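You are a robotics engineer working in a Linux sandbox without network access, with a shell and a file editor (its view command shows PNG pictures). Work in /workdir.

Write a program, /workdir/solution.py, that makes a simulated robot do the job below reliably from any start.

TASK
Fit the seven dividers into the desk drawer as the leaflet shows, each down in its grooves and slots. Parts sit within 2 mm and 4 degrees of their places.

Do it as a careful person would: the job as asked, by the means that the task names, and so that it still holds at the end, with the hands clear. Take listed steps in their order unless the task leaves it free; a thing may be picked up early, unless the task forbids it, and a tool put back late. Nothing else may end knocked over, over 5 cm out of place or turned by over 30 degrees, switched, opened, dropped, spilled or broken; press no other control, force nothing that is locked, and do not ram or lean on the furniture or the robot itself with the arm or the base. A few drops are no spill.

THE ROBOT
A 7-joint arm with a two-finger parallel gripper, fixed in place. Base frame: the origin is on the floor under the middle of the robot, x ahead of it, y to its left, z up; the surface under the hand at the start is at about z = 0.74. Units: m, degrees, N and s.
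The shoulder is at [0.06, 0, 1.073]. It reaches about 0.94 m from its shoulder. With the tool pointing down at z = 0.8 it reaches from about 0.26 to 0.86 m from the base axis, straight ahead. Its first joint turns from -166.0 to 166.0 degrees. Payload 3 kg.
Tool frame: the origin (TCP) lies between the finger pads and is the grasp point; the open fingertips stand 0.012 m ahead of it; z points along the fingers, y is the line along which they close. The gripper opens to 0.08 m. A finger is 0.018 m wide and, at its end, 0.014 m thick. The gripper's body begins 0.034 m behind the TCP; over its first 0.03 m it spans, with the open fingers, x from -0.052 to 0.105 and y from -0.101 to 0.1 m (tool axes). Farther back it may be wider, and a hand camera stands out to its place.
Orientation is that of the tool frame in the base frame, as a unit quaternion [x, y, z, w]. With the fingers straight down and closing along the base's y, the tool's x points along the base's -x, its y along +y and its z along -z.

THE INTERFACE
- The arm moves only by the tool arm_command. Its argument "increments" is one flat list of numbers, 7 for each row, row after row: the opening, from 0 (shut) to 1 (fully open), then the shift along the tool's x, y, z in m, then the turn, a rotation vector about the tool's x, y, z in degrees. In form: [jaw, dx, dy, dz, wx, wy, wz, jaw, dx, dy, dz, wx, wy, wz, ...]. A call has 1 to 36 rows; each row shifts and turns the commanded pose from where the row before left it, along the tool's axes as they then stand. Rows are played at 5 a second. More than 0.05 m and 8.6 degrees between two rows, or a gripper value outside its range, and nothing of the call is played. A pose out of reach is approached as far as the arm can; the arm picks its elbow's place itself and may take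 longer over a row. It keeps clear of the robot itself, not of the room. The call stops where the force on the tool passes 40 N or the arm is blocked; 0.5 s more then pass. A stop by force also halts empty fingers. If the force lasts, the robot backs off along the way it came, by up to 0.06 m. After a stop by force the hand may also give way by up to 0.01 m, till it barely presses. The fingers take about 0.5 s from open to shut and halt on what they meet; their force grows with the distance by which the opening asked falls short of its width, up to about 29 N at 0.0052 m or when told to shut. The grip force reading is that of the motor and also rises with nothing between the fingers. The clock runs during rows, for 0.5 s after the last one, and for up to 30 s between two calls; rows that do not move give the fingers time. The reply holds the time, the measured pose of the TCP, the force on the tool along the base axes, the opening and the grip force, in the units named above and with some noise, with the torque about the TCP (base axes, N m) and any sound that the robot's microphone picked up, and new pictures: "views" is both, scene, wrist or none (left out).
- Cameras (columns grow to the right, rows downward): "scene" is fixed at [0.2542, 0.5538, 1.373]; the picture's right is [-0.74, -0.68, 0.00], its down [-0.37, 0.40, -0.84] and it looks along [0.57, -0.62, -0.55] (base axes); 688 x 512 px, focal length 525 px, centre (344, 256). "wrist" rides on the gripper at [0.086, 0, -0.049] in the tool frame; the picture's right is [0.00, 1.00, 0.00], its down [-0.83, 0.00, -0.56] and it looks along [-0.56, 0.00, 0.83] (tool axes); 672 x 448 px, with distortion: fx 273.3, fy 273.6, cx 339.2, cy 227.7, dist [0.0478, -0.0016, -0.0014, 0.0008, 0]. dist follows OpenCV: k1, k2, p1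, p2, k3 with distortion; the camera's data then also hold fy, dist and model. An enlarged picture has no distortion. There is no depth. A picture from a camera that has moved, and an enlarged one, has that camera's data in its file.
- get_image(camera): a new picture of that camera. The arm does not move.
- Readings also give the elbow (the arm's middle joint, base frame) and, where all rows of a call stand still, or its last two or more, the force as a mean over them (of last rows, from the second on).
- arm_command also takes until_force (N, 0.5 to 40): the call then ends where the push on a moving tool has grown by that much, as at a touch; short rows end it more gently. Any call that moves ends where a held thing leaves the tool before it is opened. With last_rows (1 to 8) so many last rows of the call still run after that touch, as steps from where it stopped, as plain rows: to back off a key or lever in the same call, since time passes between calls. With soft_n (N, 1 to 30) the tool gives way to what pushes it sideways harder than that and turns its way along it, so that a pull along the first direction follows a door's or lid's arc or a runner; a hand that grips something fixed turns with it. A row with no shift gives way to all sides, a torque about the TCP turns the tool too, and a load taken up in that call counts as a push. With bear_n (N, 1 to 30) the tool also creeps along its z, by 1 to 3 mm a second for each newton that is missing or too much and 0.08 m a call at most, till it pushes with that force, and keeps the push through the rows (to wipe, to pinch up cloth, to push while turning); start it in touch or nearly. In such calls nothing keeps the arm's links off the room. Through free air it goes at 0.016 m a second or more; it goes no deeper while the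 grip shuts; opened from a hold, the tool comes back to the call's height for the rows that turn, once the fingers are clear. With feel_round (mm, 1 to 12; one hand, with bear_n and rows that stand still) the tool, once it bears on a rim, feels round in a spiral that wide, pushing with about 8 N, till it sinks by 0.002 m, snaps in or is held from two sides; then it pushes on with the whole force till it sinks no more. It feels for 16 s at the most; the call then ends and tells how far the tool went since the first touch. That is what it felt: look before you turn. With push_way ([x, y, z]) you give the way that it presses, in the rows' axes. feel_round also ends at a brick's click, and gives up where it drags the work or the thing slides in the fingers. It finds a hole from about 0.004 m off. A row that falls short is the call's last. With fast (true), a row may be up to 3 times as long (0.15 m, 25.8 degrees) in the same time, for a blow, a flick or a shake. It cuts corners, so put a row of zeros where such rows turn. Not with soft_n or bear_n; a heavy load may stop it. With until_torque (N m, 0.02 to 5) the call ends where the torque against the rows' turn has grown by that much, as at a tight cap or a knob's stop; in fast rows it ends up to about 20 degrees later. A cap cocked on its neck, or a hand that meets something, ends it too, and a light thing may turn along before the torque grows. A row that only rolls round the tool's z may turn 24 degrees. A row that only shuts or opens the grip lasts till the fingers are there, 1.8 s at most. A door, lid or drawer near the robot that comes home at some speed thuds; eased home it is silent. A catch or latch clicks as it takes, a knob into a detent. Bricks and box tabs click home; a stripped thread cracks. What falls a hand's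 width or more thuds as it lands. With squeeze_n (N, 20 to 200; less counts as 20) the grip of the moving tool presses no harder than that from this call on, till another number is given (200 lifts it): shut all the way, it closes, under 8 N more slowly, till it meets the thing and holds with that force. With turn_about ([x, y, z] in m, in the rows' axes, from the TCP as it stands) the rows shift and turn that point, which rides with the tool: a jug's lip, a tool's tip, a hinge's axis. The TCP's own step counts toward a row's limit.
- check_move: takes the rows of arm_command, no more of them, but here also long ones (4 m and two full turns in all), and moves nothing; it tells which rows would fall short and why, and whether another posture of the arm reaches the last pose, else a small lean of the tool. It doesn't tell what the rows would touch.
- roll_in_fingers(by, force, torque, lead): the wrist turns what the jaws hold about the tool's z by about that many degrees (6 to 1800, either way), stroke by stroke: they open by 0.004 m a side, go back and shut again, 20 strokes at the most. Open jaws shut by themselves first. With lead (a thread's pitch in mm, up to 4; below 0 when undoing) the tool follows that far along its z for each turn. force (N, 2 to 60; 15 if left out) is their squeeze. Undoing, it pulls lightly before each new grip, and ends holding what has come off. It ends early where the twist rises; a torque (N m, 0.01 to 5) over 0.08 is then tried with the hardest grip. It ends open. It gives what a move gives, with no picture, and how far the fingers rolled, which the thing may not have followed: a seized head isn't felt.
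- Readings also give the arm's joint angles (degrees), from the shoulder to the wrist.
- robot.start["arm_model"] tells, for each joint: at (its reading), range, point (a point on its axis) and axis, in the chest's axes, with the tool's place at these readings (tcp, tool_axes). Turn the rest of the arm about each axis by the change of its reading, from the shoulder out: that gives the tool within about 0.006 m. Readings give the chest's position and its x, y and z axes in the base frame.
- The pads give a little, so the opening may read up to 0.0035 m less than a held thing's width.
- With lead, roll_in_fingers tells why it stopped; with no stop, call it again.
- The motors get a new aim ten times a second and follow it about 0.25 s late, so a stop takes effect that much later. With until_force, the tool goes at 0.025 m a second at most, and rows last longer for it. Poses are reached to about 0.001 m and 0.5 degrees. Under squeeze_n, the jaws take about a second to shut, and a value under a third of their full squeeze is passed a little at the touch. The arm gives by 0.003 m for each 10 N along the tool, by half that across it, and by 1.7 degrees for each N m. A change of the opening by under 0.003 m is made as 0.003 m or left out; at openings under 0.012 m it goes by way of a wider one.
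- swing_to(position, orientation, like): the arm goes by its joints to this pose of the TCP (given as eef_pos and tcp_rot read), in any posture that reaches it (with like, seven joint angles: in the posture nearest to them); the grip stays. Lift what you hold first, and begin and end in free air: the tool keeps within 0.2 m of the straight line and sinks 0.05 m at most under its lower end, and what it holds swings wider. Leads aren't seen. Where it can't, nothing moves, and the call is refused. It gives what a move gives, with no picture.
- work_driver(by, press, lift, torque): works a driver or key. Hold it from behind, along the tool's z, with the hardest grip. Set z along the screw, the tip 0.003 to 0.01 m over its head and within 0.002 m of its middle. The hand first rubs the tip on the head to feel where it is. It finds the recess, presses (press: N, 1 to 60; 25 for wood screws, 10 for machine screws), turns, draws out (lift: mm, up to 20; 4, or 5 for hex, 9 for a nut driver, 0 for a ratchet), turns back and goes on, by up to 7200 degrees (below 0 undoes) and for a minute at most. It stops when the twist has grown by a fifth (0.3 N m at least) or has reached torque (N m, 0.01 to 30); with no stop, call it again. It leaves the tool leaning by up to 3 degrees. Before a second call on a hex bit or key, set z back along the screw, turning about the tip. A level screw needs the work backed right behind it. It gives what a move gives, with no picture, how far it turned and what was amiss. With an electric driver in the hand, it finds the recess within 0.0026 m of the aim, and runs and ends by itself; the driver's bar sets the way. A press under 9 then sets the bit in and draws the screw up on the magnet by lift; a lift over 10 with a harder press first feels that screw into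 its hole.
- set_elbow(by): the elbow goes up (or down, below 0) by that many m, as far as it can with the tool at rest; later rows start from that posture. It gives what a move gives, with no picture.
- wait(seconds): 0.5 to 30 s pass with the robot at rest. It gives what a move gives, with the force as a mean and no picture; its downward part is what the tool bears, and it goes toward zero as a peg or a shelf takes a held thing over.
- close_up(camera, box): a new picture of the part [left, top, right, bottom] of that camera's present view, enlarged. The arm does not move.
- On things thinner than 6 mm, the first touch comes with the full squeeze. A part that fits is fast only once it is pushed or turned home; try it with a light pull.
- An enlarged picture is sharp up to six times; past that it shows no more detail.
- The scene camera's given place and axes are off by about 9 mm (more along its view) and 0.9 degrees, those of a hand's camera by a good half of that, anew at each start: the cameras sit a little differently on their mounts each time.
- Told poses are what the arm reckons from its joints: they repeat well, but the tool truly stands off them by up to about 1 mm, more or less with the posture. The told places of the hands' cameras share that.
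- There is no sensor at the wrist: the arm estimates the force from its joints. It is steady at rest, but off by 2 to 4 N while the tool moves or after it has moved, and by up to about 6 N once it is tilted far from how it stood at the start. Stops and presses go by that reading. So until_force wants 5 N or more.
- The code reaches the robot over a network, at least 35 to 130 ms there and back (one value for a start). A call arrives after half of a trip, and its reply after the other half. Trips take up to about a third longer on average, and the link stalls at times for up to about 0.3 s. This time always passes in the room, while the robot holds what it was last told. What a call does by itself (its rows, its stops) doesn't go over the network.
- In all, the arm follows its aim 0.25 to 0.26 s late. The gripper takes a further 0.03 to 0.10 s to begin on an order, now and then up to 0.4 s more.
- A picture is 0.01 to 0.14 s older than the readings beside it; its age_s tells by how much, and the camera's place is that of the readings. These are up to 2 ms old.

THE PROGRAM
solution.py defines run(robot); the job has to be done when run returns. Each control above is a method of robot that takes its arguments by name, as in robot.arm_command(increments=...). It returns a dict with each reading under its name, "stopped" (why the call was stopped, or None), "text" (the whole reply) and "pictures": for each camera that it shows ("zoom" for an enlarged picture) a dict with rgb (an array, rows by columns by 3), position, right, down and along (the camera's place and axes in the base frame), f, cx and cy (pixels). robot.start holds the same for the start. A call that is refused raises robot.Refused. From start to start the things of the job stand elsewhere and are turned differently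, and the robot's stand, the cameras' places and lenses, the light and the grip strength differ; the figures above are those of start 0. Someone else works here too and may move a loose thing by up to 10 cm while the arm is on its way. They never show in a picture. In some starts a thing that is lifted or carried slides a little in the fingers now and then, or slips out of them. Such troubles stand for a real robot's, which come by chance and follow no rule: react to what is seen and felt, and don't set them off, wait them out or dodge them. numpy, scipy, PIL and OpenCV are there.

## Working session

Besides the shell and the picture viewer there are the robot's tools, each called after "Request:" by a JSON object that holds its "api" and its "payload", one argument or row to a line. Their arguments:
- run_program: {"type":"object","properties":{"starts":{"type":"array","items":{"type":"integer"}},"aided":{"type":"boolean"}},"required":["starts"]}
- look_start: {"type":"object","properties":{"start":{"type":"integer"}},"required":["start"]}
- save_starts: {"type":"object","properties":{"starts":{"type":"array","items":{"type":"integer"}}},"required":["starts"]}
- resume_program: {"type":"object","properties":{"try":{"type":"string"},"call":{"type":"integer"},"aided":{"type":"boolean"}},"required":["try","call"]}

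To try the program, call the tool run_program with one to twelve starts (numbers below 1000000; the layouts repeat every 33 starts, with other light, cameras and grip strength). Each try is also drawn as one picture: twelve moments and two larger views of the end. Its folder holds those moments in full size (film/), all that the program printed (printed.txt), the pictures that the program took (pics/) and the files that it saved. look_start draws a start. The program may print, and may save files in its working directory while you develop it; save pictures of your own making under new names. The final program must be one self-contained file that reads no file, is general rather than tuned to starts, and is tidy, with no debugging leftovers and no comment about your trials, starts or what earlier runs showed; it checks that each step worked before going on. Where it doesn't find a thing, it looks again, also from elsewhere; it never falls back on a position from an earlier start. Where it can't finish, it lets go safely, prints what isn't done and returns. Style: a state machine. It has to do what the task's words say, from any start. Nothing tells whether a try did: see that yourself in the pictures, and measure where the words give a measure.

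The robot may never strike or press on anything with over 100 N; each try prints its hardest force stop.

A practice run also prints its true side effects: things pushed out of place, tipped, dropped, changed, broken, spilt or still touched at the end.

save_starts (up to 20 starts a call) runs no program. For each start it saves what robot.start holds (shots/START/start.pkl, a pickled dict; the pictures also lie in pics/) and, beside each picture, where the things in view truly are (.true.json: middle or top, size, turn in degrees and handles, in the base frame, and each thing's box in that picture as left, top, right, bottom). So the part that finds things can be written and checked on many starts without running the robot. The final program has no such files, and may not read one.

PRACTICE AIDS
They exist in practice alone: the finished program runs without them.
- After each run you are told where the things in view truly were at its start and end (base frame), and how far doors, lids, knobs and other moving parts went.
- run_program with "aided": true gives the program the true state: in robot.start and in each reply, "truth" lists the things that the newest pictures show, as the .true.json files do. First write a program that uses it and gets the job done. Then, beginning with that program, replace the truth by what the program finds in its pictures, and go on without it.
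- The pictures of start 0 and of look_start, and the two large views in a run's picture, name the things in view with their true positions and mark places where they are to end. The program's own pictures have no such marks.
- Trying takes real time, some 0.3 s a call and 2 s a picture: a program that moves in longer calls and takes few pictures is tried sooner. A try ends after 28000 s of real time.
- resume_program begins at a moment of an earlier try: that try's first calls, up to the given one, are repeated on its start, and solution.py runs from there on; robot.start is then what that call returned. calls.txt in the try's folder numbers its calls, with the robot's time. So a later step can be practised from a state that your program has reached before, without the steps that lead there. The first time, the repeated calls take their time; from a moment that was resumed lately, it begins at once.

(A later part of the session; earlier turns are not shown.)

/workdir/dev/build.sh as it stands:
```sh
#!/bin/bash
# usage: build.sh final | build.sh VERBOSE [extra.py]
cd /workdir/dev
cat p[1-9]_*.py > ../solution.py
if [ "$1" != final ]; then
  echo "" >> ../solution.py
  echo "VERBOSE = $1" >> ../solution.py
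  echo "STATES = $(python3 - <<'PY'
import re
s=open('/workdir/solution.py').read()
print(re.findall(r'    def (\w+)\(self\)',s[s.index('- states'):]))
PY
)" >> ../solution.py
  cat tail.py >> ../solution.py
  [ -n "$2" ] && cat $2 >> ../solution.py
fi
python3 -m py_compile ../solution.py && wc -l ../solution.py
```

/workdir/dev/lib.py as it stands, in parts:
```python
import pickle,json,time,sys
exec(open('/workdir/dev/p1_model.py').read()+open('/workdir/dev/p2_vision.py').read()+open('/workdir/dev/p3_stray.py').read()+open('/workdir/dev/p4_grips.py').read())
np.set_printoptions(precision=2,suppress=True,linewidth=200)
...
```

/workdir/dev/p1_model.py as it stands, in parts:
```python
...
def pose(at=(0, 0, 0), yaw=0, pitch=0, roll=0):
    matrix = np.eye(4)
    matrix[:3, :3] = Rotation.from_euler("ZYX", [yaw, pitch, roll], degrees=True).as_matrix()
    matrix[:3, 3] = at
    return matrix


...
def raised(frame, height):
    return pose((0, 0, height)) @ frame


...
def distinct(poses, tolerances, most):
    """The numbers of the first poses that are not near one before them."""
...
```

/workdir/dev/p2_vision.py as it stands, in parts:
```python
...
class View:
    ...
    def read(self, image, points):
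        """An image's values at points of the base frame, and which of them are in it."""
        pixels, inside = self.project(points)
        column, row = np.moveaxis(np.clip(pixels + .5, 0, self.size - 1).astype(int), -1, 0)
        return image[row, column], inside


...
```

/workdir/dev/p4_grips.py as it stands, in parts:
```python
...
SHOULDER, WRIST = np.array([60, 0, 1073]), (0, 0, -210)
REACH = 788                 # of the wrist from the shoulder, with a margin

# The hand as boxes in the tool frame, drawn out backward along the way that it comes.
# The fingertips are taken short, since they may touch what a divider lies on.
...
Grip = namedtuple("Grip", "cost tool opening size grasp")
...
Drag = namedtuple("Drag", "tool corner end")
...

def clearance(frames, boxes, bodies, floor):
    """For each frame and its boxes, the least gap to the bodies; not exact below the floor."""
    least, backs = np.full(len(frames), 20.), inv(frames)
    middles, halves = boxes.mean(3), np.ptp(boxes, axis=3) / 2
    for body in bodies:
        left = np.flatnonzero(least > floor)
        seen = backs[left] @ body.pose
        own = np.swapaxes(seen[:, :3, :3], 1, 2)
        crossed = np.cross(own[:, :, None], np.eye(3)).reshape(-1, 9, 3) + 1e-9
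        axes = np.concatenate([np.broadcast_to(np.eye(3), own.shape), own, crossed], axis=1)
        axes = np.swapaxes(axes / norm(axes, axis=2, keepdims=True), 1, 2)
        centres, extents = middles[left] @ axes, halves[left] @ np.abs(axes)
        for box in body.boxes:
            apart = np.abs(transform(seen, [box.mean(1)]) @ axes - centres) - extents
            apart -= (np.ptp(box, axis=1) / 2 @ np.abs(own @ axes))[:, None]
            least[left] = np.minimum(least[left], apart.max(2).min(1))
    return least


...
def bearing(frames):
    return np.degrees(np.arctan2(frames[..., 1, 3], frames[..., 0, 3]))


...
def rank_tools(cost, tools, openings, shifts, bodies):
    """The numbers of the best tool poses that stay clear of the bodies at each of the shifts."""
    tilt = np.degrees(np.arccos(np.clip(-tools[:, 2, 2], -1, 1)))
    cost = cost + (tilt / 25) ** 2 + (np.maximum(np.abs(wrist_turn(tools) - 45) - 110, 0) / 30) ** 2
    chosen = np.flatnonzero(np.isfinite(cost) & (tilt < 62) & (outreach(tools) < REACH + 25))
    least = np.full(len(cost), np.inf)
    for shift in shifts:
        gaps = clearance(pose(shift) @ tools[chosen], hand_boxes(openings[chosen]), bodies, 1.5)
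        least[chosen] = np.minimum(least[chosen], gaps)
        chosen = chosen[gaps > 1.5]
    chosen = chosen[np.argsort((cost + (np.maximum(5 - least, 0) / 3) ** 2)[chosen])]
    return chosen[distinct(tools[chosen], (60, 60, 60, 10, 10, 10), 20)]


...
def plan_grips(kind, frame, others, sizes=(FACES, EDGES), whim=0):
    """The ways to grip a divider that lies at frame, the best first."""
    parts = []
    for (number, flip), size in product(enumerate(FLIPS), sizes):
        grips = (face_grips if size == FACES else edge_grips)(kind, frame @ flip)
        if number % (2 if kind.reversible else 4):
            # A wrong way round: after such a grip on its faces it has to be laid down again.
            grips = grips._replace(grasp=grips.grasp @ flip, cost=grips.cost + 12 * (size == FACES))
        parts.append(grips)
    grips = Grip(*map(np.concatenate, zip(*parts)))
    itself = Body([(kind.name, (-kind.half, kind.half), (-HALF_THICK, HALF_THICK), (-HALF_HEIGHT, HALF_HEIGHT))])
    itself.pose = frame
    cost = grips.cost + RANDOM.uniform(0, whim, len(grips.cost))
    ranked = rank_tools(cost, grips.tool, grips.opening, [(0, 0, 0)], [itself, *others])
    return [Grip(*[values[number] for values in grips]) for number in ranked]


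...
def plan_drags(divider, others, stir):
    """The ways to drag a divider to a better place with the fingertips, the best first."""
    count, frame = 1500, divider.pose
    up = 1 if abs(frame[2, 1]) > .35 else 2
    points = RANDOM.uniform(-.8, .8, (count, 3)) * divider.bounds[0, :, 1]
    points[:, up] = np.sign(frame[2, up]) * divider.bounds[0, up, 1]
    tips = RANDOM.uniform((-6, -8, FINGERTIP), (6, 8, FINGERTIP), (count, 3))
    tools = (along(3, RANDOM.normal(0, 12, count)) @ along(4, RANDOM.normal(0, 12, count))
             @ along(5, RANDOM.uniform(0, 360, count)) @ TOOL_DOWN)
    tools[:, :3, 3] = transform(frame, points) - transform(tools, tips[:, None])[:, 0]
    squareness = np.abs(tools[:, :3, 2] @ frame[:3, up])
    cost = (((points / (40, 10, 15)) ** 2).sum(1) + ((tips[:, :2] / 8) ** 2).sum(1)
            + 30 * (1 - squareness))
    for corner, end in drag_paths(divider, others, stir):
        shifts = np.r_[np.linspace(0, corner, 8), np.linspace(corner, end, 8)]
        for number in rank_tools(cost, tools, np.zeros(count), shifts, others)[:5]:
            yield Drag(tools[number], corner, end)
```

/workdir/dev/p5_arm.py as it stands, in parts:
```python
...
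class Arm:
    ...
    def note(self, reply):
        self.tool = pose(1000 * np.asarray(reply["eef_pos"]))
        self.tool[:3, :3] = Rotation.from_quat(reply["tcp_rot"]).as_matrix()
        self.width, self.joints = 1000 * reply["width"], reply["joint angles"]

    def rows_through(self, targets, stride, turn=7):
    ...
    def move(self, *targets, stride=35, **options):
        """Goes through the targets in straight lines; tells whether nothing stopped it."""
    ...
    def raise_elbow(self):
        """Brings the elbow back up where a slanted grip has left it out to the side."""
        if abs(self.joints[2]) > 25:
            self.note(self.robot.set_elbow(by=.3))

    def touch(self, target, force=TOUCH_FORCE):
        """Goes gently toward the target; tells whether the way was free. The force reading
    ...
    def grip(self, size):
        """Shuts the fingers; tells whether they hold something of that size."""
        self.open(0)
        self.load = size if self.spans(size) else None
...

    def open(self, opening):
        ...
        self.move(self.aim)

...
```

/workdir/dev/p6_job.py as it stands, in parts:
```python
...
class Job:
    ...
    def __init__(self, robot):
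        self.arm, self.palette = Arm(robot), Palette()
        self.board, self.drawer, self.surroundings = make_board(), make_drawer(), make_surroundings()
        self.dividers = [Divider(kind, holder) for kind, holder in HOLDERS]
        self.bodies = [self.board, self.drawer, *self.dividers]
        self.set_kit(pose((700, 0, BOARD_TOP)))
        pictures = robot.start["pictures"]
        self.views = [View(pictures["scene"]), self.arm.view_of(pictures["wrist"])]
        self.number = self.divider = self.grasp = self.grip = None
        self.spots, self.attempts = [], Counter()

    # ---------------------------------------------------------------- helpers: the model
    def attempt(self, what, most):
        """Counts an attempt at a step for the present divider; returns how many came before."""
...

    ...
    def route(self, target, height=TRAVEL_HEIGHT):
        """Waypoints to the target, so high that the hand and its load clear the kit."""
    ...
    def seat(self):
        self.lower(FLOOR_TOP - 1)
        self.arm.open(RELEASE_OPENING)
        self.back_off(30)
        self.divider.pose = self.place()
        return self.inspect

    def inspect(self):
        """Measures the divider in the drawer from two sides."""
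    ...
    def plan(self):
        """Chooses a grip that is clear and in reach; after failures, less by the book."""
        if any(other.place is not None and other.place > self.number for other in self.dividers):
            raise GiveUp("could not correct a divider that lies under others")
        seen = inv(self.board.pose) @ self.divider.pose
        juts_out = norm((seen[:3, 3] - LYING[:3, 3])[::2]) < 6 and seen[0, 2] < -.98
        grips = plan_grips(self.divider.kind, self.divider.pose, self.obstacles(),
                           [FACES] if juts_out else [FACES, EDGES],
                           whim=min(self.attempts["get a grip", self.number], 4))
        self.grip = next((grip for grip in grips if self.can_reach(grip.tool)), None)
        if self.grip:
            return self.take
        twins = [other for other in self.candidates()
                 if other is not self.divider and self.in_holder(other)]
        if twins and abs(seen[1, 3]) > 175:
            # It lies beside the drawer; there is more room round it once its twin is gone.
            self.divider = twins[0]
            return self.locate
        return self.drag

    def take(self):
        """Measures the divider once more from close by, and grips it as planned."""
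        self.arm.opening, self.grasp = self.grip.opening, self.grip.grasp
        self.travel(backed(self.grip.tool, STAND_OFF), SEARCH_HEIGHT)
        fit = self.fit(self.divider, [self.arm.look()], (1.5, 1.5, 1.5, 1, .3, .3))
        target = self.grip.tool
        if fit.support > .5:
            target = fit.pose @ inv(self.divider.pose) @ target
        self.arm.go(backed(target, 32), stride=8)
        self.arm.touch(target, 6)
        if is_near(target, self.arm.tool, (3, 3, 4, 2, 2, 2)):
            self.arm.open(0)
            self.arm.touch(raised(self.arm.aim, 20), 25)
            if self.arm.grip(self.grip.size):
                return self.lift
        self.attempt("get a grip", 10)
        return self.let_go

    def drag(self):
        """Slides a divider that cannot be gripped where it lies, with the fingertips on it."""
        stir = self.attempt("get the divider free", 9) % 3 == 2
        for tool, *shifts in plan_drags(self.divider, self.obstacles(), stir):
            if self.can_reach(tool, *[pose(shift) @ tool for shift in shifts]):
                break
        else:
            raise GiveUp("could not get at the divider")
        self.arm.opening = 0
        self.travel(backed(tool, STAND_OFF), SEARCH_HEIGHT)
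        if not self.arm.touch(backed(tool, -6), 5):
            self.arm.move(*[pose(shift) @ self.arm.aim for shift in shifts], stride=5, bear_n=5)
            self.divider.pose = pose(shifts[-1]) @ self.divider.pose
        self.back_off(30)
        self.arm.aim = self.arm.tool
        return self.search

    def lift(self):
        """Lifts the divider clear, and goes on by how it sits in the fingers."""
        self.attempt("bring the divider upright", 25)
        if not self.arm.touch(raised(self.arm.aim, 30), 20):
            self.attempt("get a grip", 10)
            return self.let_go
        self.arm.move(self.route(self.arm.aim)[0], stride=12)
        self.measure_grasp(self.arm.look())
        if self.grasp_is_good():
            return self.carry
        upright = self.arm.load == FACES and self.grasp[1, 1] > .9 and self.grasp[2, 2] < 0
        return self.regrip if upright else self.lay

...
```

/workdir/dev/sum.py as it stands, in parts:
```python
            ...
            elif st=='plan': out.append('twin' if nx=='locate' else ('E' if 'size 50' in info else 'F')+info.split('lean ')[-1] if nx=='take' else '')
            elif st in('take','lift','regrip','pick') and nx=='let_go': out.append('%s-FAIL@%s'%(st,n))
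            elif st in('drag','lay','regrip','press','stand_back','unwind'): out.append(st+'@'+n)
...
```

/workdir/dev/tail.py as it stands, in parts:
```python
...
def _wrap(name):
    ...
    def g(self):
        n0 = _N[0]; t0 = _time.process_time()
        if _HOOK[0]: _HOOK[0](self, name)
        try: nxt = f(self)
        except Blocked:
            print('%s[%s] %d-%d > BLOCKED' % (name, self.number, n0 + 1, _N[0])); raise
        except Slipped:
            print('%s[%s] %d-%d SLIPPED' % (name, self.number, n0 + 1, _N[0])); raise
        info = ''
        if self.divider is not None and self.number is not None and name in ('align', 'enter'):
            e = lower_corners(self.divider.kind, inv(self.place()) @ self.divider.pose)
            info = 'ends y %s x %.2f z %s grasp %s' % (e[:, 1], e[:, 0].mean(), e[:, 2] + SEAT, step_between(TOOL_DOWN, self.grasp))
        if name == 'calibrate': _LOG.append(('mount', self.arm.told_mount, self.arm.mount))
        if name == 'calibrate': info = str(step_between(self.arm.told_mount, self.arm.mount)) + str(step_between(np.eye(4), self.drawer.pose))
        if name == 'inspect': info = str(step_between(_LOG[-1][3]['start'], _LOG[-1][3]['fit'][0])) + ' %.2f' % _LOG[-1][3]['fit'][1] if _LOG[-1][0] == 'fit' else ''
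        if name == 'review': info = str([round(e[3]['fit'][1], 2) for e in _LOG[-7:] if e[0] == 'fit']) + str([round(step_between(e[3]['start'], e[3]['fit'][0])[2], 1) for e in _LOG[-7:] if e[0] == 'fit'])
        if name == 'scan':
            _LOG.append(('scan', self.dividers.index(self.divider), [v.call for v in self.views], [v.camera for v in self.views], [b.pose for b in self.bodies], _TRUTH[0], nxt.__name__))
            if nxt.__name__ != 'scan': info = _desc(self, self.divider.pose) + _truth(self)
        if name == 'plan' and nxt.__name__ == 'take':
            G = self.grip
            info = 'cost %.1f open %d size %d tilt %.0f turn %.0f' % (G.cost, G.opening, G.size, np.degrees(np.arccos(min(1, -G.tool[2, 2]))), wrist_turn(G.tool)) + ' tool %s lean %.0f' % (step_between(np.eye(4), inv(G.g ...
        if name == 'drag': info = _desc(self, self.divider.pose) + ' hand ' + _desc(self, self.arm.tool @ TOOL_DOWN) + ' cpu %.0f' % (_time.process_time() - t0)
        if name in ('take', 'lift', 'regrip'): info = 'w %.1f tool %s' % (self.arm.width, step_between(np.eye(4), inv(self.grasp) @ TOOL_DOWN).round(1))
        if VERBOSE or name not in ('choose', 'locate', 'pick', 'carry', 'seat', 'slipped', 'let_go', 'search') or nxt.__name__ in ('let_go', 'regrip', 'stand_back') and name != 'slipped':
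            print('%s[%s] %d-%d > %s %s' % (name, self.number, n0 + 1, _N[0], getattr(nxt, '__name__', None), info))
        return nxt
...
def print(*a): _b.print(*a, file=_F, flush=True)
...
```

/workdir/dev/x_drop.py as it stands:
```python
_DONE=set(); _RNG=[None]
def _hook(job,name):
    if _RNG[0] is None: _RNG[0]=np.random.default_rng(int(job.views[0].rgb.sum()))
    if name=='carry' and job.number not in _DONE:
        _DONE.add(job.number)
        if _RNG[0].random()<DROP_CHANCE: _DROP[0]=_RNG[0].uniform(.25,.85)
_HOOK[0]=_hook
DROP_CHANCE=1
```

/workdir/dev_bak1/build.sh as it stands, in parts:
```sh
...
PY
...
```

```bash
cd /workdir/dev; cat p2_vision.py p3_stray.py
```

```text
# ---------------------------------------------------------------------------------- seeing

def camera_pose(picture):
    axes = np.c_[picture["right"], picture["down"], picture["along"]]
    frame = pose(1000 * np.asarray(picture["position"]))
    frame[:3, :3] = Rotation.from_matrix(axes).as_matrix()
    return frame


class View:
    """A picture with its camera; from the hand camera, also the tool and the fingers."""

    def __init__(self, picture, tool=None, opening=80, mount=None):
        self.camera = camera_pose(picture) if mount is None else tool @ mount
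        self.focal = np.array([picture["f"], picture.get("fy", picture["f"])])
        self.centre = np.array([picture["cx"], picture["cy"]])
        self.distortion = np.array(picture.get("dist", np.zeros(5)))
        self.rgb = np.asarray(picture["rgb"], np.float32)
        self.size = np.array(self.rgb.shape[1::-1])
        self.tone = cv2.GaussianBlur((self.rgb / 255) ** .7, (0, 0), .6)
        self.tool, self.fingers = tool, []
        if tool is not None:
            self.fingers = [make_fingers(opening)]
            self.fingers[0].pose = tool

    def project(self, points, margin=2):
        """The pixels of points in the base frame, and which of them are in the picture."""
        local = (points - self.camera[:3, 3]) @ self.camera[:3, :3]
        depth = np.maximum(local[..., 2], 1)
        x, y = local[..., 0] / depth, local[..., 1] / depth
        k1, k2, p1, p2, _ = self.distortion
        r2 = np.minimum(x * x + y * y, 4)
        gain = 1 + r2 * (k1 + k2 * r2) + 2 * (p1 * y + p2 * x)
        pixels = np.stack([x * gain + p2 * r2, y * gain + p1 * r2], -1) * self.focal + self.centre
        inside = ((pixels > margin) & (pixels < self.size - 1 - margin)).all(-1)
        return pixels, inside & (local[..., 2] > 15) & (r2 < 4)

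    def colours(self, blur):
        red, green, blue = np.log(cv2.GaussianBlur(self.rgb, (0, 0), blur) + 10).transpose(2, 0, 1)
        return np.dstack([(red + green + blue) / 3, red - green, green - blue])

    def free_pixels(self):
        """A mask of the pixels that the fingers leave free."""
        mask = np.ones(self.rgb.shape[:2], np.uint8)
        for fingers in self.fingers:
            for box in fingers.boxes:
                pixels, _ = self.project(transform(fingers.pose, list(product(*box))))
                cv2.fillConvexPoly(mask, cv2.convexHull(pixels.astype(np.int32)), 0)
        return mask.astype(bool)

    def render(self, bodies, step=3):
        """For each pixel, how far off the model has something there, and of what material."""
        spots = np.dstack(np.meshgrid(*[np.arange(1., size + step, step) for size in self.size]))
        lens = np.diag([*self.focal, 1])
        lens[:2, 2] = self.centre
        rays = cv2.undistortPoints(spots.reshape(-1, 1, 2), lens, self.distortion)[:, 0]
        rays = np.c_[rays, np.ones(len(rays))]
        rays = transform(self.camera, rays / norm(rays, axis=1)[:, None])
        return [np.kron(values.reshape(spots.shape[:2]), np.ones((step, step), values.dtype))
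                [:self.size[1], :self.size[0]]
                for values in cast(self.camera[:3, 3], rays, bodies + self.fingers, inset=0)]

    def read(self, image, points):
        """An image's values at points of the base frame, and which of them are in it."""
        pixels, inside = self.project(points)
        column, row = np.moveaxis(np.clip(pixels + .5, 0, self.size - 1).astype(int), -1, 0)
        return image[row, column], inside


def climb(score, poses, spread, rounds, brood=24):
    """Improves each pose by random steps in its own axes; returns them, the best first."""
    index = np.arange(len(poses))
    for scale in np.geomspace(1, .1, rounds):
        steps = RANDOM.normal(size=(len(poses), brood, 6)) * spread * scale
        steps[:, 0] = 0
        trials = poses[:, None] @ motion(steps)
        scores = score(trials.reshape(-1, 4, 4)).reshape(len(poses), brood)
        poses, best = trials[index, scores.argmax(1)], scores.max(1)
    order = np.argsort(-best)
    return poses[order], best[order]


def colour_matcher(views, bodies, frame, eyes, pitch):
    """A score for poses of the kit: how well its colours, as seen from eyes, match the views."""
    weights, parts = np.array([.4, 1.5, 1], np.float32), []
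    grid = np.array(list(product(np.arange(-215, 200, pitch), np.arange(-440, 441, pitch), [-15])))
    grid = transform(frame, grid + RANDOM.uniform(-.4, .4, grid.shape) * (pitch, pitch, 0))
    for view, eye in zip(views, eyes):
        reach, materials = cast(eye, grid, bodies, inset=0)
        expected = np.array(list(COLOURS.values()))[materials]
        points = transform(inv(frame), eye + (grid - eye) * np.minimum(reach, 1)[:, None])
        blur = .25 * pitch * view.focal[0] / norm(view.camera[:3, 3] - frame[:3, 3])
        image = np.dstack([view.colours(max(blur, 1)) * weights, view.free_pixels()])
        parts.append((view, image, points, expected * weights))

    def score(poses):
        total = weight = 0
        for view, image, points, expected in parts:
            values, inside = view.read(image, transform(poses, points))
            used = (inside * values[..., 3])[..., None]
            count = used.sum(1, keepdims=True) + 1e-6
            a, b = [used * (x - (used * x).sum(1, keepdims=True) / count)
                    for x in (values[..., :3], expected)]
            match = (a * b).sum((1, 2)) / np.sqrt((a * a).sum((1, 2)) * (b * b).sum((1, 2)) + 1e-6)
            share = count[:, 0, 0] / len(points)
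            total, weight = total + match * share, weight + share
        return total / (weight + .25)
    return score


def search_kit(views, bodies, frame):
    """The pose of the kit by its colours, anywhere within reach, and the match (up to 1)."""
    above = transform(frame, [(-300, 0, 700)] * len(views))
    score = colour_matcher(views, bodies, frame, above, 48)
    radius, bearing, turn = np.array(list(product(
        np.arange(400, 901, 45), np.radians(np.arange(-130, 131, 4)), np.arange(-72, 73, 12)))).T
    poses = motion(np.c_[radius * np.cos(bearing), radius * np.sin(bearing), BOARD_TOP + 0 * turn,
                         0 * turn, 0 * turn, np.degrees(bearing) + turn])
    scores = np.concatenate([score(part) for part in np.array_split(poses, 10)])
    poses, _ = climb(score, poses[np.argsort(-scores)[:40]], (25, 25, 0, 0, 0, 6), 6)
    starts = poses[distinct(poses, (50, 50, 1, 1, 1, 10), 4)]
    return max((match_kit(views, bodies, frame, start) for start in starts),
               key=lambda result: result[1])


def match_kit(views, bodies, frame, start):
    """Refines a pose of the kit by its colours; the bodies stand as they do at frame."""
    for pitch, spread in ((20, (20, 20, 0, 0, 0, 4)), (12, (6, 6, 0, 0, 0, 1))):
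        eyes = transform(frame @ inv(start), [view.camera[:3, 3] for view in views])
        score = colour_matcher(views, bodies, frame, eyes, pitch)
        (start,), (match,) = climb(score, start[None], spread, 10, brood=30)
    return start, match


Fit = namedtuple("Fit", "pose support score slack")
Samples = namedtuple("Samples", "slopes weights peaks strengths")
PROFILE_STEP = .5
# An edge counts if it shows from all round the lens, which leaves out those of grazing faces.
EYE_RING = [(4, 2.5, 0), (-4, 2.5, 0), (0, -5, 0)]


def sample_edges(body, frame, pivot, view, others, reach, most):
    """For visible edge points of the body, the picture's edges within reach pixels across them."""
    points = transform(frame, body.points)
    pixels, inside = view.project(points, margin=4)
    along = view.project(points + .1 * body.directions @ frame[:3, :3].T)[0] - pixels
    eye = view.camera[:3, 3]
    stretch = norm(along, axis=1) * norm(points - eye, axis=1) / (.1 * view.focal[0])
    chosen = np.flatnonzero(inside & (stretch > .2))
    kept, body.pose = body.pose, frame
    for origin in transform(view.camera, EYE_RING):
        chosen = chosen[cast(origin, points[chosen], [body, *others, *view.fingers])[0] > 1]
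    body.pose = kept
    if not len(chosen):
        return None

    # The points of one edge share its bias, so that a long edge counts less than their number.
    numbers, stride = body.edge_numbers[chosen], 1 + len(chosen) // most
    weights = (stride / (.09 + .006 * np.bincount(numbers)[numbers]))[::stride]
    chosen = chosen[::stride]
    pixels, along = pixels[chosen], along[chosen] / norm(along[chosen], axis=1)[:, None]
    across = along[:, ::-1] * (1, -1)
    nudged = frame @ pivot @ motion(.01 * np.eye(6)) @ inv(pivot)
    slopes = ((view.project(transform(nudged, body.points[chosen]))[0] - pixels) * across).sum(2).T

    offsets = np.arange(-reach - 1, reach + 1.01, PROFILE_STEP)
    profile = 0
    for side in (-1, 0, 1):
        spots = (pixels + side * along)[:, None] + offsets[:, None] * across[:, None]
        profile = profile + cv2.remap(view.tone, spots.astype(np.float32), None, cv2.INTER_CUBIC,
                                      borderMode=cv2.BORDER_REPLICATE) / 3
    gradient = norm(profile[:, 2:] - profile[:, :-2], axis=2)
    before, here, after = gradient[:, :-2], gradient[:, 1:-1], gradient[:, 2:]
    bend = np.minimum(before - 2 * here + after, -1e-9)
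    exact = offsets[2:-2] + PROFILE_STEP * .5 * (before - after) / bend
    is_peak = (here > before) & (here >= after) & (here > .012)
    is_peak &= here > .3 * cv2.dilate(here, np.ones((1, 11), np.uint8))
    columns = np.arange(here.shape[1])
    left = np.maximum.accumulate(np.where(is_peak, columns, -999), axis=1)
    right = np.minimum.accumulate(np.where(is_peak, columns, 999)[:, ::-1], axis=1)[:, ::-1]
    closest = np.clip(np.where(columns - left <= right - columns, left, right), 0, columns[-1])
    strengths = np.where(is_peak, np.minimum(here / .04, 1), 0)
    return Samples(slopes / .01, weights,
                   np.take_along_axis(np.where(is_peak, exact, 999), closest, 1),
                   np.take_along_axis(strengths, closest, 1))


def fit_edges(body, views, others, spread, start=None, pivot=np.eye(4), tries=200):
    """Fits the body's edges to the views, within spread of start (in the pivot's axes).

    The support is the share of the visible edges that the pictures confirm, the score their
    amount, and the slack the uncertainty that is left along each axis.
    """
    start = body.pose if start is None else start
    spread = np.array(spread, float)
    prior, total = np.diag(spread ** -2.), np.zeros(6)
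    wide = (6, 4, 3, 2, 1.5, 1, .7, .7)
    stages = [(40, 300, tries, 1, wide), (16, 300, tries // 4, .4, wide)] * (tries > 0)
    stages += [(4, 3000, 1, 0, (1, .7, .7)), (3, 3000, 1, 0, (.7, .5, .5))]
    for reach, most, count, scatter, widths in stages:
        frame = start @ pivot @ motion(total) @ inv(pivot)
        found = [sample_edges(body, frame, pivot, view, others, reach, most) for view in views]
        found = [samples for samples in found if samples is not None]
        if not found:
            return Fit(start, 0, 0, spread)
        slopes, weights, peaks, strengths = map(np.concatenate, zip(*found))
        squares = (slopes[:, :, None] * slopes[:, None]).reshape(-1, 36)
        steps = RANDOM.normal(size=(count, 6)) * spread * scatter
        steps *= RANDOM.uniform(.2, 1.3, (count, 6))
        steps[0] = 0
        rows = np.arange(len(slopes))
        for width in widths:
            shifts = steps @ slopes.T
            columns = (np.clip(shifts + reach, 0, 2 * reach) / PROFILE_STEP + .5).astype(int)
            errors = peaks[rows, columns] - shifts
            pull = weights * strengths[rows, columns]
            scores = (pull * np.exp(-errors ** 2)).sum(1)
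            pull = pull / (1 + (errors / width) ** 2) ** 2
            stiffness = (pull @ squares).reshape(-1, 6, 6) + prior
            force = (pull * errors) @ slopes - (steps + total) @ prior
            steps += np.linalg.solve(stiffness, force[..., None])[..., 0]
            steps = np.clip(steps + total, -3 * spread, 3 * spread) - total
        best = np.argmax(scores - 2 * (((steps + total) / spread) ** 2).sum(1))
        total = total + steps[best]
    return Fit(start @ pivot @ motion(total) @ inv(pivot), scores[best] / weights.sum(),
               scores[best], np.sqrt(np.diag(inv(stiffness[best]))))


def solve_mount(sightings, mount, drawer):
    """The camera's pose on the tool and the drawer's pose, from (tool, drawer in camera) pairs."""
    def residuals(x):
        new_mount, new_drawer = mount @ motion(x[:6]), drawer @ motion(x[6:])
        errors = [step_between(new_drawer, tool @ new_mount @ seen) / (.5, .5, .5, .1, .1, .1)
                  for tool, seen in sightings]
        return np.concatenate(errors + [x[:6] / (4, 4, 4, .5, .5, .5), new_drawer[2, :2] / 1e-3,
                                        [(new_drawer[2, 3] - BOARD_TOP) / 2]])
    x = least_squares(residuals, np.zeros(12), loss="soft_l1", f_scale=2).x
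    return mount @ motion(x[:6]), drawer @ motion(x[6:])


# ------------------------------------------------------------------ seeing a stray divider

# How a divider's colour changes when its face turns up to the light.
LIT = {"long": (.55, -.08, .09), "cross": (.5, .07, .11), "short": (.25, .01, .04)}


class Palette:
    """The colour of each material in the present light, learnt from views of the known kit."""

    def __init__(self):
        self.samples = {name: np.array([colour]) for name, colour in COLOURS.items()}

    def learn(self, view, bodies):
        colours, materials = view.colours(1)[::3, ::3], view.render(bodies)[1]
        for number, name in enumerate(MATERIALS):
            inside = cv2.erode((materials == number).astype(np.uint8), np.ones((7, 7)))
            self.samples[name] = np.r_[self.samples[name], colours[inside[::3, ::3] > 0]]

    def evidence(self, view, kind, materials):
        """For each pixel, from -1 to 1: whether it shows a divider that the model has not there."""
        colours, odds, expected = view.colours(1), Counter(), {}
        for number, (name, samples) in enumerate(self.samples.items()):
            middle = np.median(samples, axis=0)
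            distances = norm((samples - middle)[:, 1:], axis=1)
            usual = samples[distances <= np.quantile(distances, .9)] - middle
            spread = usual.T @ usual / len(usual) + np.diag([.15, .016, .016]) ** 2
            for shift in np.linspace(0, LIT.get(name, 0), 3 if name in LIT else 1):
                offsets = colours - middle - shift
                squares = (offsets @ inv(spread) * offsets).sum(2)
                odds[name] += (1 + squares / 6) ** -4.5 / np.sqrt(np.linalg.det(spread))
            expected[name] = cv2.dilate((materials == number).astype(np.float32), np.ones((5, 5)))
        rest = 1 + sum(odds[name] * (.05 + expected[name]) for name in odds if name != kind.name)
        balance = (odds[kind.name] - rest) / (odds[kind.name] + rest)
        return cv2.GaussianBlur(np.minimum(balance, 1 - expected[kind.name]), (0, 0), 1)


def stray_poses(kind, views, others, palette, spot):
    """The poses near a spot in which a divider best covers what the views show of one."""
    maps = []
    for view in views:
        depth, materials = view.render(others)
        maps.append(np.dstack([palette.evidence(view, kind, materials), depth]))

    def evidence(points):
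        for view, image in zip(views, maps):
            values, inside = view.read(image, points)
            rays = points - view.camera[:3, 3]
            distances = norm(rays, axis=-1)
            shown = inside & (distances < values[..., 1] + 2)
            yield values[..., 0] * shown, rays / distances[..., None]

    # The colour has to fill the divider's face, and to end at its rim.
    steps = np.linspace(-1, 1, 25)
    face = np.array(list(product(steps * (kind.half - 2), [0], np.linspace(-23, 23, 6))))
    face[:, 0] += RANDOM.uniform(-2, 2, len(face))
    rim = np.array(list(product(steps * (kind.half + 8), [0], (-35, 35))))

    def score(poses):
        total = 0
        for values, rays in evidence(transform(poses, np.r_[face, rim])):
            area = np.abs(rays @ poses[:, :3, :3])
            filled = (values * (area @ (0, 1, HALF_THICK / HALF_HEIGHT)))[:, :len(face)]
            spilt = (np.maximum(values, 0) * area[..., 1])[:, len(face):]
            total = total + filled.mean(1) - .7 * spilt.mean(1)
        return total

    room = np.mgrid[-170:171:5, -170:171:5, -43:120:5].reshape(3, -1).T
    room = spot + room[norm(room[:, :2], axis=1) < 170]
    votes = sum(values + np.minimum(values, 0) for values, _ in evidence(room))
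    hull = room[votes > max(1.1, .6 * votes.max())]
    if len(hull) < 10:
        return []
    first, second = hull[RANDOM.integers(len(hull), size=(2, 4000))]
    dx, dy, dz = (second - first).T
    poses = (along(5, np.degrees(np.arctan2(dy, dx)))
             @ along(4, np.degrees(np.arctan2(-dz, np.hypot(dx, dy))))
             @ along(3, RANDOM.uniform(0, 180, len(dx))))
    poses[:, :3, 3] = (first + second) / 2
    poses, _ = climb(score, poses[np.argsort(-score(poses))[:40]], (20, 8, 8, 25, 6, 6), 12)
    poses = poses[distinct(poses, (30, 10, 10, 30, 10, 10), 8)]
    poses, scores = climb(score, poses, (8, 3, 3, 8, 2, 2), 14)
    return poses[scores > max(.05, .3 * scores[0])]


def find_stray(divider, views, others, palette, spot):
    """The poses in which a divider is seen near a spot, any way up; the likeliest first."""
    flips = FLIPS[:2 if divider.kind.reversible else 4]
    starts = [start @ flip for start in stray_poses(divider.kind, views, others, palette, spot)
              for flip in flips]
    fits = [fit_edges(divider, views, others, (4, 2, 2, 5, 1.5, 1.5), starts[number])
            for number in distinct(starts, (8, 4, 4, 10, 3, 3), 16)]
    fits = [fit for fit in fits if fit.support > .5 and fit.slack.max() < 1]
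    return [fit.pose for fit in sorted(fits, key=lambda fit: -fit.score * fit.support ** 2)]
```

```bash
cd /workdir/dev; cp -r /workdir/dev /workdir/dev_bak_0500; python3 - <<'EOF'
import re
p=open('p4_grips.py').read()
p=p.replace('''def clearance(frames, boxes, bodies, floor):''','''def closing_boxes(openings, sizes):
    """The room that the fingers pass through as they shut."""
    boxes = np.tile([(-9., 9), (0, 0), (-34, 8)], (len(openings), 2, 1, 1))
    boxes[:, 0, 1] = np.c_[sizes, openings] / 2
    boxes[:, 1, 1] = np.c_[openings, sizes] / -2
    return boxes


def clearance(frames, boxes, bodies, floor):''')
p=p.replace('''    """The numbers of the best tool poses that stay clear of the bodies at each of the shifts."""''','''    """The numbers of the tool poses that stay clear of the bodies at each shift, best first."""''')
p=p.replace('''    chosen = chosen[np.argsort((cost + (np.maximum(5 - least, 0) / 3) ** 2)[chosen])]
    return chosen[distinct(tools[chosen], (60, 60, 60, 10, 10, 10), 20)]
''','''    return chosen[np.argsort((cost + (np.maximum(5 - least, 0) / 3) ** 2)[chosen])]
''')
p=p.replace('''    return [Grip(*[values[number] for values in grips]) for number in ranked]
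''','''    closing = closing_boxes(grips.opening[ranked], grips.size[ranked])
    ranked = ranked[clearance(grips.tool[ranked], closing, others, -1) > -1]
    ranked = ranked[distinct(grips.tool[ranked], ALIKE, 20)]
    return [Grip(*[values[number] for values in grips]) for number in ranked]
''')
p=p.replace('''        for number in rank_tools(cost, tools, np.zeros(count), shifts, others)[:5]:
            yield Drag(tools[number], corner, end)
''','''        ranked = tools[rank_tools(cost, tools, np.zeros(count), shifts, others)]
        for number in distinct(ranked, ALIKE, 5):
            yield Drag(ranked[number], corner, end)
''')
p=p.replace('''REACH = 788                 # of the wrist from the shoulder, with a margin
''','''REACH = 788                 # of the wrist from the shoulder, with a margin
ALIKE = (60, 60, 60, 10, 10, 10)    # tool poses this close are equally hard to reach
''')
open('p4_grips.py','w').write(p)

p=open('p6_job.py').read()
p=p.replace('''                return self.inspect
        return None
''','''                return self.inspect
        return self.finish
''')
open('p6_job.py','w').write(p)
EOF
cat t_plan.py | head -60; ls /workdir/runs | tail -8; grep -h "elbow" -r /workdir/runs/023_*/calls.txt | head -5
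```

```text
exec(open('/workdir/dev/lib.py').read())
board,drawer,S=make_board(),make_drawer(),make_surroundings(); divs=[Divider(*h) for h in HOLDERS]
K=pose((680,0,755))
def setup(k):
    board.pose=drawer.pose=S.pose=K
    for i,d in enumerate(divs): d.pose=K@(PLACES[i][1] if i<k else d.holder)
    return divs[k],[S,board,drawer]+[d for i,d in enumerate(divs) if i!=k]
def show(k,at,ypr):
    D,others=setup(k); D.pose=K@pose(at,*ypr); t=time.time()
    G=plan_grips(D.kind,D.pose,others,[FACES] if at[0]<-120 and at[2]>70 else [FACES,EDGES])
    print(k,at,ypr,'t %.1f'%(time.time()-t),len(G))
    for g in G[:1]: print('      cost %.1f open %d size %d tilt %.0f'%(g.cost,g.opening,g.size,np.degrees(np.arccos(min(1,-g.tool[2,2])))),step_between(np.eye(4),inv(g.grasp)@TOOL_DOWN).round(),'lean %.0f'%np.degrees(np.arcsin(min(1,abs(g.tool[:3,1]@D.pose[:3,2 if g.size==4 else 1])))))
    if not G:
        t=time.time(); d=next(plan_drags(D,others,False),None)
        print('      drag t %.1f'%(time.time()-t),None if d is None else (d.corner.round(),d.end.round(),(inv(D.pose)@d.tool@pose((0,0,12)))[:3,3].round(),Rotation.from_matrix((d.tool@TOOL_DOWN)[:3,:3]).as_euler('ZYX',degrees=True).round()))
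        if d is not None:
            G=plan_grips(D.kind,pose(d.end)@settled(D),others)
            for g in G[:1]: print('         then cost %.1f open %d size %d tilt %.0f'%(g.cost,g.opening,g.size,np.degrees(np.arccos(min(1,-g.tool[2,2])))),step_between(np.eye(4),inv(g.grasp)@TOOL_DOWN).round())
if __name__=='__main__':
  show(3,(-1,188,7.4),(0,0,77)); show(3,(50,190,7.4),(0,0,77)); show(6,(-25.6,-169.3,33.2),(0,0,0)); show(1,(39,193,7.2),(0,0,77.8)); show(2,(-6.8,186.8,25.2),(0,0,0)); show(3,(-7.4,260.5,6.8),(14.7,-.5,81.4))
  show(6,(-26.5,-181.3,25.3),(0,0,0)); show(1,(-126.4,35.7,76),(90,0,-90)); show(4,(-126.4,-35,76),(90,0,-90)); show(4,(-20,-200,2),(0,0,90)); show(4,(-20,-176,23),(0,0,-28))
  show(2,(-6,180,24),(0,0,35)); show(2,(-6,270,2),(0,0,90)); show(5,(-20,-260,20),(0,0,90)); show(2,(-6,168,35),(0,0,0))
019_start24
020_start20
021_start20
022_start20
023_start20
023_start25
023_start26
023_start27
58 105.4 s set_elbow
103 193.3 s set_elbow
253 471.7 s set_elbow
265 487.0 s set_elbow
268 492.0 s set_elbow
```

```bash
cd /workdir/dev; cat > t_elbow.py <<'EOF'
import pickle,glob,sys,numpy as np
np.set_printoptions(precision=0,suppress=True,linewidth=200)
for d in sorted(glob.glob('/workdir/runs/023_*'))+sorted(glob.glob('/workdir/runs/019_*')):
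    L=[e for e in pickle.load(open(d+'/log.pkl','rb')) if e[0]=='call' and 'elbow' in e[4]]
    for a,b in zip(L,L[1:]):
        if b[2]=='set_elbow':
            def off(r):
                e=np.array(r['elbow'])*1000-[60,0,1073]; t=np.array(r['eef_pos'])*1000-[60,0,1073]
                t=t[:2]/np.linalg.norm(t[:2]); return np.array([t[0]*e[1]-t[1]*e[0], e[2]])
            print(d[-8:],b[1],np.array(a[4]['joint angles']),off(a[4]),'->',np.array(b[4]['joint angles']),off(b[4]))
EOF
python3 t_elbow.py | awk 'NR%4==0' | head -50
```

```text
_start20 265 [ 120.  -31. -125.  121.  -36.   46.   18.] [-123.  247.] -> [ 151.  -20. -157.  122.  -12.   40.    2.] [-39. 272.]
_start20 300 [ 112.  -14. -123.  138.  -21.   36.    4.] [-65. 296.] -> [ 132.  -10. -142.  138.  -11.   35.   -3.] [-33. 301.]
_start20 344 [ 15.  24. -32. 118.  18.  42. -28.] [ 62. 260.] -> [  4.  22. -21. 118.  12.  41. -23.] [ 39. 264.]
_start25 178 [-16.  61.  70.  99. -62.  67. -63.] [-194.  127.] -> [ 14.  34.  27. 103. -19.  48. -85.] [-66. 219.]
_start25 396 [  7.  21.  28. 123. -15.  39.   0.] [-50. 269.] -> [  7.  21.  28. 123. -15.  39.   0.] [-50. 269.]
_start25 535 [ 16.   5.  28. 126.  -3.  49.   1.] [-13. 308.] -> [ 16.   5.  28. 126.  -3.  49.   1.] [-13. 308.]
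_start26 130 [-19.   6.  30. 137.  -5.  38. -74.] [-16. 307.] -> [-19.   6.  30. 137.  -5.  38. -74.] [-16. 307.]
_start26 432 [ -48.   -5.   31.  149.   -1.   19. -197.] [ 15. 321.] -> [ -48.   -5.   31.  149.   -1.   19. -197.] [ 15. 321.]
_start26 456 [-51.  22.  51. 117. -22.  51.  13.] [-83. 273.] -> [-44.  20.  44. 117. -18.  50.  10.] [-66. 278.]
_start26 531 [-135.  -22.  131.  117.   21.   50.  -16.] [ 78. 274.] -> [-144.  -18.  141.  118.   15.   49.  -12.] [ 56. 280.]
_start26 576 [-140.  -28.  132.  121.   31.   44.  -28.] [106. 252.] -> [-163.  -21.  156.  123.   13.   39.  -16.] [ 45. 268.]
_start26 626 [-149.  -59.  116.  106.   64.   59.  -60.] [196. 131.] -> [-161.  -45.  133.  108.   44.   47.  -51.] [136. 185.]
_start26 663 [-141.  -16.  132.  138.   21.   34. -116.] [ 66. 289.] -> [-155.  -12.  145.  138.   14.   33. -110.] [ 41. 294.]
_start26 714 [-31.  16.  30. 118. -11.  48.   5.] [-39. 284.] -> [-31.  16.  30. 118. -11.  48.   5.] [-39. 284.]
_start26 846 [ 102.  -45. -111.  122.  -55.   53.   22.] [-192.  203.] -> [ 127.  -23. -140.  125.  -23.   39.    3.] [-78. 265.]
_start27 253 [ 27.  16. -29. 118.  11.  48.  -8.] [ 38. 283.] -> [ 27.  16. -29. 118.  11.  48.  -8.] [ 38. 283.]
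_start27 301 [ 137.  -13. -137.  140.  -17.   32.  103.] [-51. 295.] -> [ 137.  -13. -137.  140.  -17.   32.  103.] [-51. 295.]
_start27 406 [ 124.  -42. -112.  123.  -53.   51.   44.] [-182.  213.] -> [ 149.  -23. -140.  126.  -24.   38.   26.] [-76. 267.]
_start27 466 [ 122.  -29. -118.  116.  -31.   54.   20.] [-118.  258.] -> [ 162.  -15. -162.  118.   -6.   48.    3.] [-24. 284.]
_start27 634 [-116.  -18.  109.  135.   44.   49. -128.] [ 83. 292.] -> [-121.  -14.  114.  136.   40.   47. -126.] [ 64. 298.]
```

```bash
cd /workdir/dev; python3 - <<'EOF'
p=open('p5_arm.py').read()
p=p.replace('''        self.width, self.joints = 1000 * reply["width"], reply["joint angles"]
''','''        self.width, self.elbow = 1000 * reply["width"], 1000 * np.asarray(reply["elbow"])
''')
p=p.replace('''        if abs(self.joints[2]) > 25:
''','''        if abs((self.elbow - SHOULDER) @ pose(yaw=bearing(self.tool))[:3, 1]) > 100:
''')
open('p5_arm.py','w').write(p)
p=open('p6_job.py').read()
p=p.replace('''self.arm.move(*[pose(shift) @ self.arm.aim for shift in shifts], stride=5, bear_n=5)''','''path = [pose(shift) @ self.arm.aim for shift in shifts]
            self.arm.move(*path, stride=5, bear_n=5, until_force=18)''')
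p=p.replace('''        self.spots, self.attempts = [], Counter()
''','''        self.spots, self.attempts, self.misses = [], Counter(), 0
''')
p=p.replace('''        if self.grip:
            return self.take
''','''        if self.grip and self.misses < 3:
            return self.take
        self.misses = 0
''')
p=p.replace('''            if self.arm.grip(self.grip.size):
                return self.lift
        self.attempt("get a grip", 10)
        return self.let_go
''','''            if self.arm.grip(self.grip.size):
                return self.lift
        return self.missed
''')
p=p.replace('''        if not self.arm.touch(raised(self.arm.aim, 30), 20):
            self.attempt("get a grip", 10)
            return self.let_go
        self.arm.move(self.route(self.arm.aim)[0], stride=12)
''','''        if not self.arm.touch(raised(self.arm.aim, 30), 20):
            return self.missed
        self.arm.move(self.route(self.arm.aim)[0], stride=12)
        self.misses = 0
''')
p=p.replace('''    def drag(self):
''','''    def missed(self):
        self.attempt("get a grip", 12)
        self.misses += 1
        return self.let_go

    def drag(self):
''')
p=p.replace('''whim=min(self.attempts["get a grip", self.number], 4))''','''whim=2 * self.misses)''')
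open('p6_job.py','w').write(p)
s=open('sum.py').read()
s=s.replace("nx=='let_go'","nx in('let_go','missed')")
open('sum.py','w').write(s)
s=open('tail.py').read()
s=s.replace("'slipped', 'let_go', 'search')","'slipped', 'let_go', 'search', 'missed')")
open('tail.py','w').write(s)
EOF
./build.sh 0; cat lib.py | head -20; python3 t_plan.py; python3 -c "
import pickle;s=pickle.load(open('/workdir/shots/0/start.pkl','rb'));print(s.keys())"
```

```text
1537 ../solution.py
import pickle,json,time,sys
exec(open('/workdir/dev/p1_model.py').read()+open('/workdir/dev/p2_vision.py').read()+open('/workdir/dev/p3_stray.py').read()+open('/workdir/dev/p4_grips.py').read())
np.set_printoptions(precision=2,suppress=True,linewidth=200)
MOUNT=motion([85.9,.1,-49.1,-26.79,-26.8,87.08])
def tool_of(r):
    t=camera_pose(r['pictures']['wrist'])@inv(MOUNT)
    return t
def truth_pose(x):
    return pose(np.array(x['centre'])*1000,x['yaw'])
def overlay(view,bodies,name,scale=2,crop=None,boxes=(),others=()):
    im=cv2.resize(view.rgb.astype(np.uint8),None,fx=scale,fy=scale,interpolation=cv2.INTER_CUBIC)
    eye=view.camera[:3,3]
    cols=[(255,0,0),(0,0,255),(0,200,0),(255,0,255)]
    for i,b in enumerate(bodies):
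        P=transform(b.pose,b.points); px,ins=view.project(P)
        vis=ins&(cast(eye,P,[*bodies,*others,*view.fingers])[0]>1)
        for p in px[vis]:
            cv2.circle(im,tuple(np.round(((p+.5)*scale-.5)*16).astype(int)),12,cols[i%4],-1,cv2.LINE_AA,4)
    for b in boxes:
        for box in b.boxes:
3 (-1, 188, 7.4) (0, 0, 77) t 0.5 0
      drag t 1.8 (array([60.,  0.,  0.]), array([70.,  0.,  0.]), array([-4.,  2., -3.]), array([89.,  7.,  8.]))
         then cost 8.1 open 64 size 50 tilt 0 [ 74.  10.   0. -90.  -0.   0.]
3 (50, 190, 7.4) (0, 0, 77) t 0.4 1
      cost 13.1 open 64 size 50 tilt 1 [ 98.   6.   0. -78.  -0.   0.] lean 12
6 (-25.6, -169.3, 33.2) (0, 0, 0) t 0.2 0
      drag t 2.1 (array([100.,   0.,   0.]), array([110.,   0.,   0.]), array([-40.,  -6.,  24.]), array([-91.,  11.,   3.]))
         then cost 1.2 open 20 size 4 tilt 0 [54.  0. 14.  0. -0.  0.]
1 (39, 193, 7.2) (0, 0, 77.8) t 0.6 1
      cost 11.1 open 64 size 50 tilt 0 [104.   4.   0. -78.  -0.   0.] lean 12
2 (-6.8, 186.8, 25.2) (0, 0, 0) t 0.3 0
      drag t 4.0 (array([40.,  0.,  0.]), array([50.,  0.,  0.]), array([-15.,   2.,  25.]), array([78., -2., -4.]))
         then cost 1.7 open 20 size 4 tilt 15 [-98.   0.  14.   0.  15.   0.]
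3 (-7.4, 260.5, 6.8) (14.7, -0.5, 81.4) t 0.5 8
      cost 7.1 open 64 size 50 tilt 3 [ 25.   7.   0. -84.  -0.   0.] lean 6
6 (-26.5, -181.3, 25.3) (0, 0, 0) t 0.2 0
      drag t 3.0 (array([-60.,   0.,   0.]), array([-70.,   0.,   0.]), array([ 9., -1., 25.]), array([71.,  3.,  0.]))
         then cost 0.8 open 20 size 4 tilt 0 [-68.   0.  14.   0.  -0.   0.]
1 (-126.4, 35.7, 76) (90, 0, -90) t 0.6 20
      cost 5.6 open 36 size 4 tilt 55 [-0.  0. 14.  0. -0.  0.] lean 35
4 (-126.4, -35, 76) (90, 0, -90) t 0.4 20
      cost 5.6 open 36 size 4 tilt 55 [-35.   0.  14.   0.  -0.   0.] lean 35
4 (-20, -200, 2) (0, 0, 90) t 0.3 0
      drag t 2.4 (array([-60.,   0.,   0.]), array([-70.,   0.,   0.]), array([19.,  2., -7.]), array([-92.,  13.,   3.]))
         then cost 7.9 open 64 size 50 tilt 0 [-68.  10.   0.   0. 127. 127.]
4 (-20, -176, 23) (0, 0, -28) t 0.4 0
      drag t 4.4 (array([ -0., -15.,   0.]), array([-70., -15.,   0.]), array([-59.,  -1.,   2.]), array([-78.,  29.,  22.]))
         then cost 2.1 open 26 size 4 tilt 20 [-68.   0.  14.   0. -15.   0.]
2 (-6, 180, 24) (0, 0, 35) t 0.6 0
      drag t 3.4 (array([40.,  0.,  0.]), array([50.,  0.,  0.]), array([-22.,   2.,  -9.]), array([96., 38., -3.]))
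         then cost 2.9 open 23 size 4 tilt 27 [98.  0. 14.  0. -0.  0.]
2 (-6, 270, 2) (0, 0, 90) t 0.5 0
      drag t 2.5 (array([0., 0., 0.]), array([ 2., 50.,  0.]), array([-1.,  2.,  9.]), array([87.,  4.,  4.]))
5 (-20, -260, 20) (0, 0, 90) t 0.4 6
      cost 7.0 open 64 size 50 tilt 6 [ -0.   7.   0. -84.  -0.   0.] lean 6
2 (-6, 168, 35) (0, 0, 0) t 0.3 0
      drag t 1.6 (array([40.,  0.,  0.]), array([50.,  0.,  0.]), array([-3.,  7., 24.]), array([87.,  5., -1.]))
         then cost 1.6 open 20 size 4 tilt 0 [-86.   0.  22.   0.  -0.   0.]
dict_keys(['stopped', 'text', 't', 'eef_pos', 'tcp_rot', 'contact_force', 'torque', 'width', 'grip_force', 'joint angles', 'elbow', 'chest position', 'chest axes', 'pictures', 'arm_model'])
```

```bash
cd /workdir/dev; ./build.sh 0 x_drop.py
```

```text
1545 ../solution.py
```

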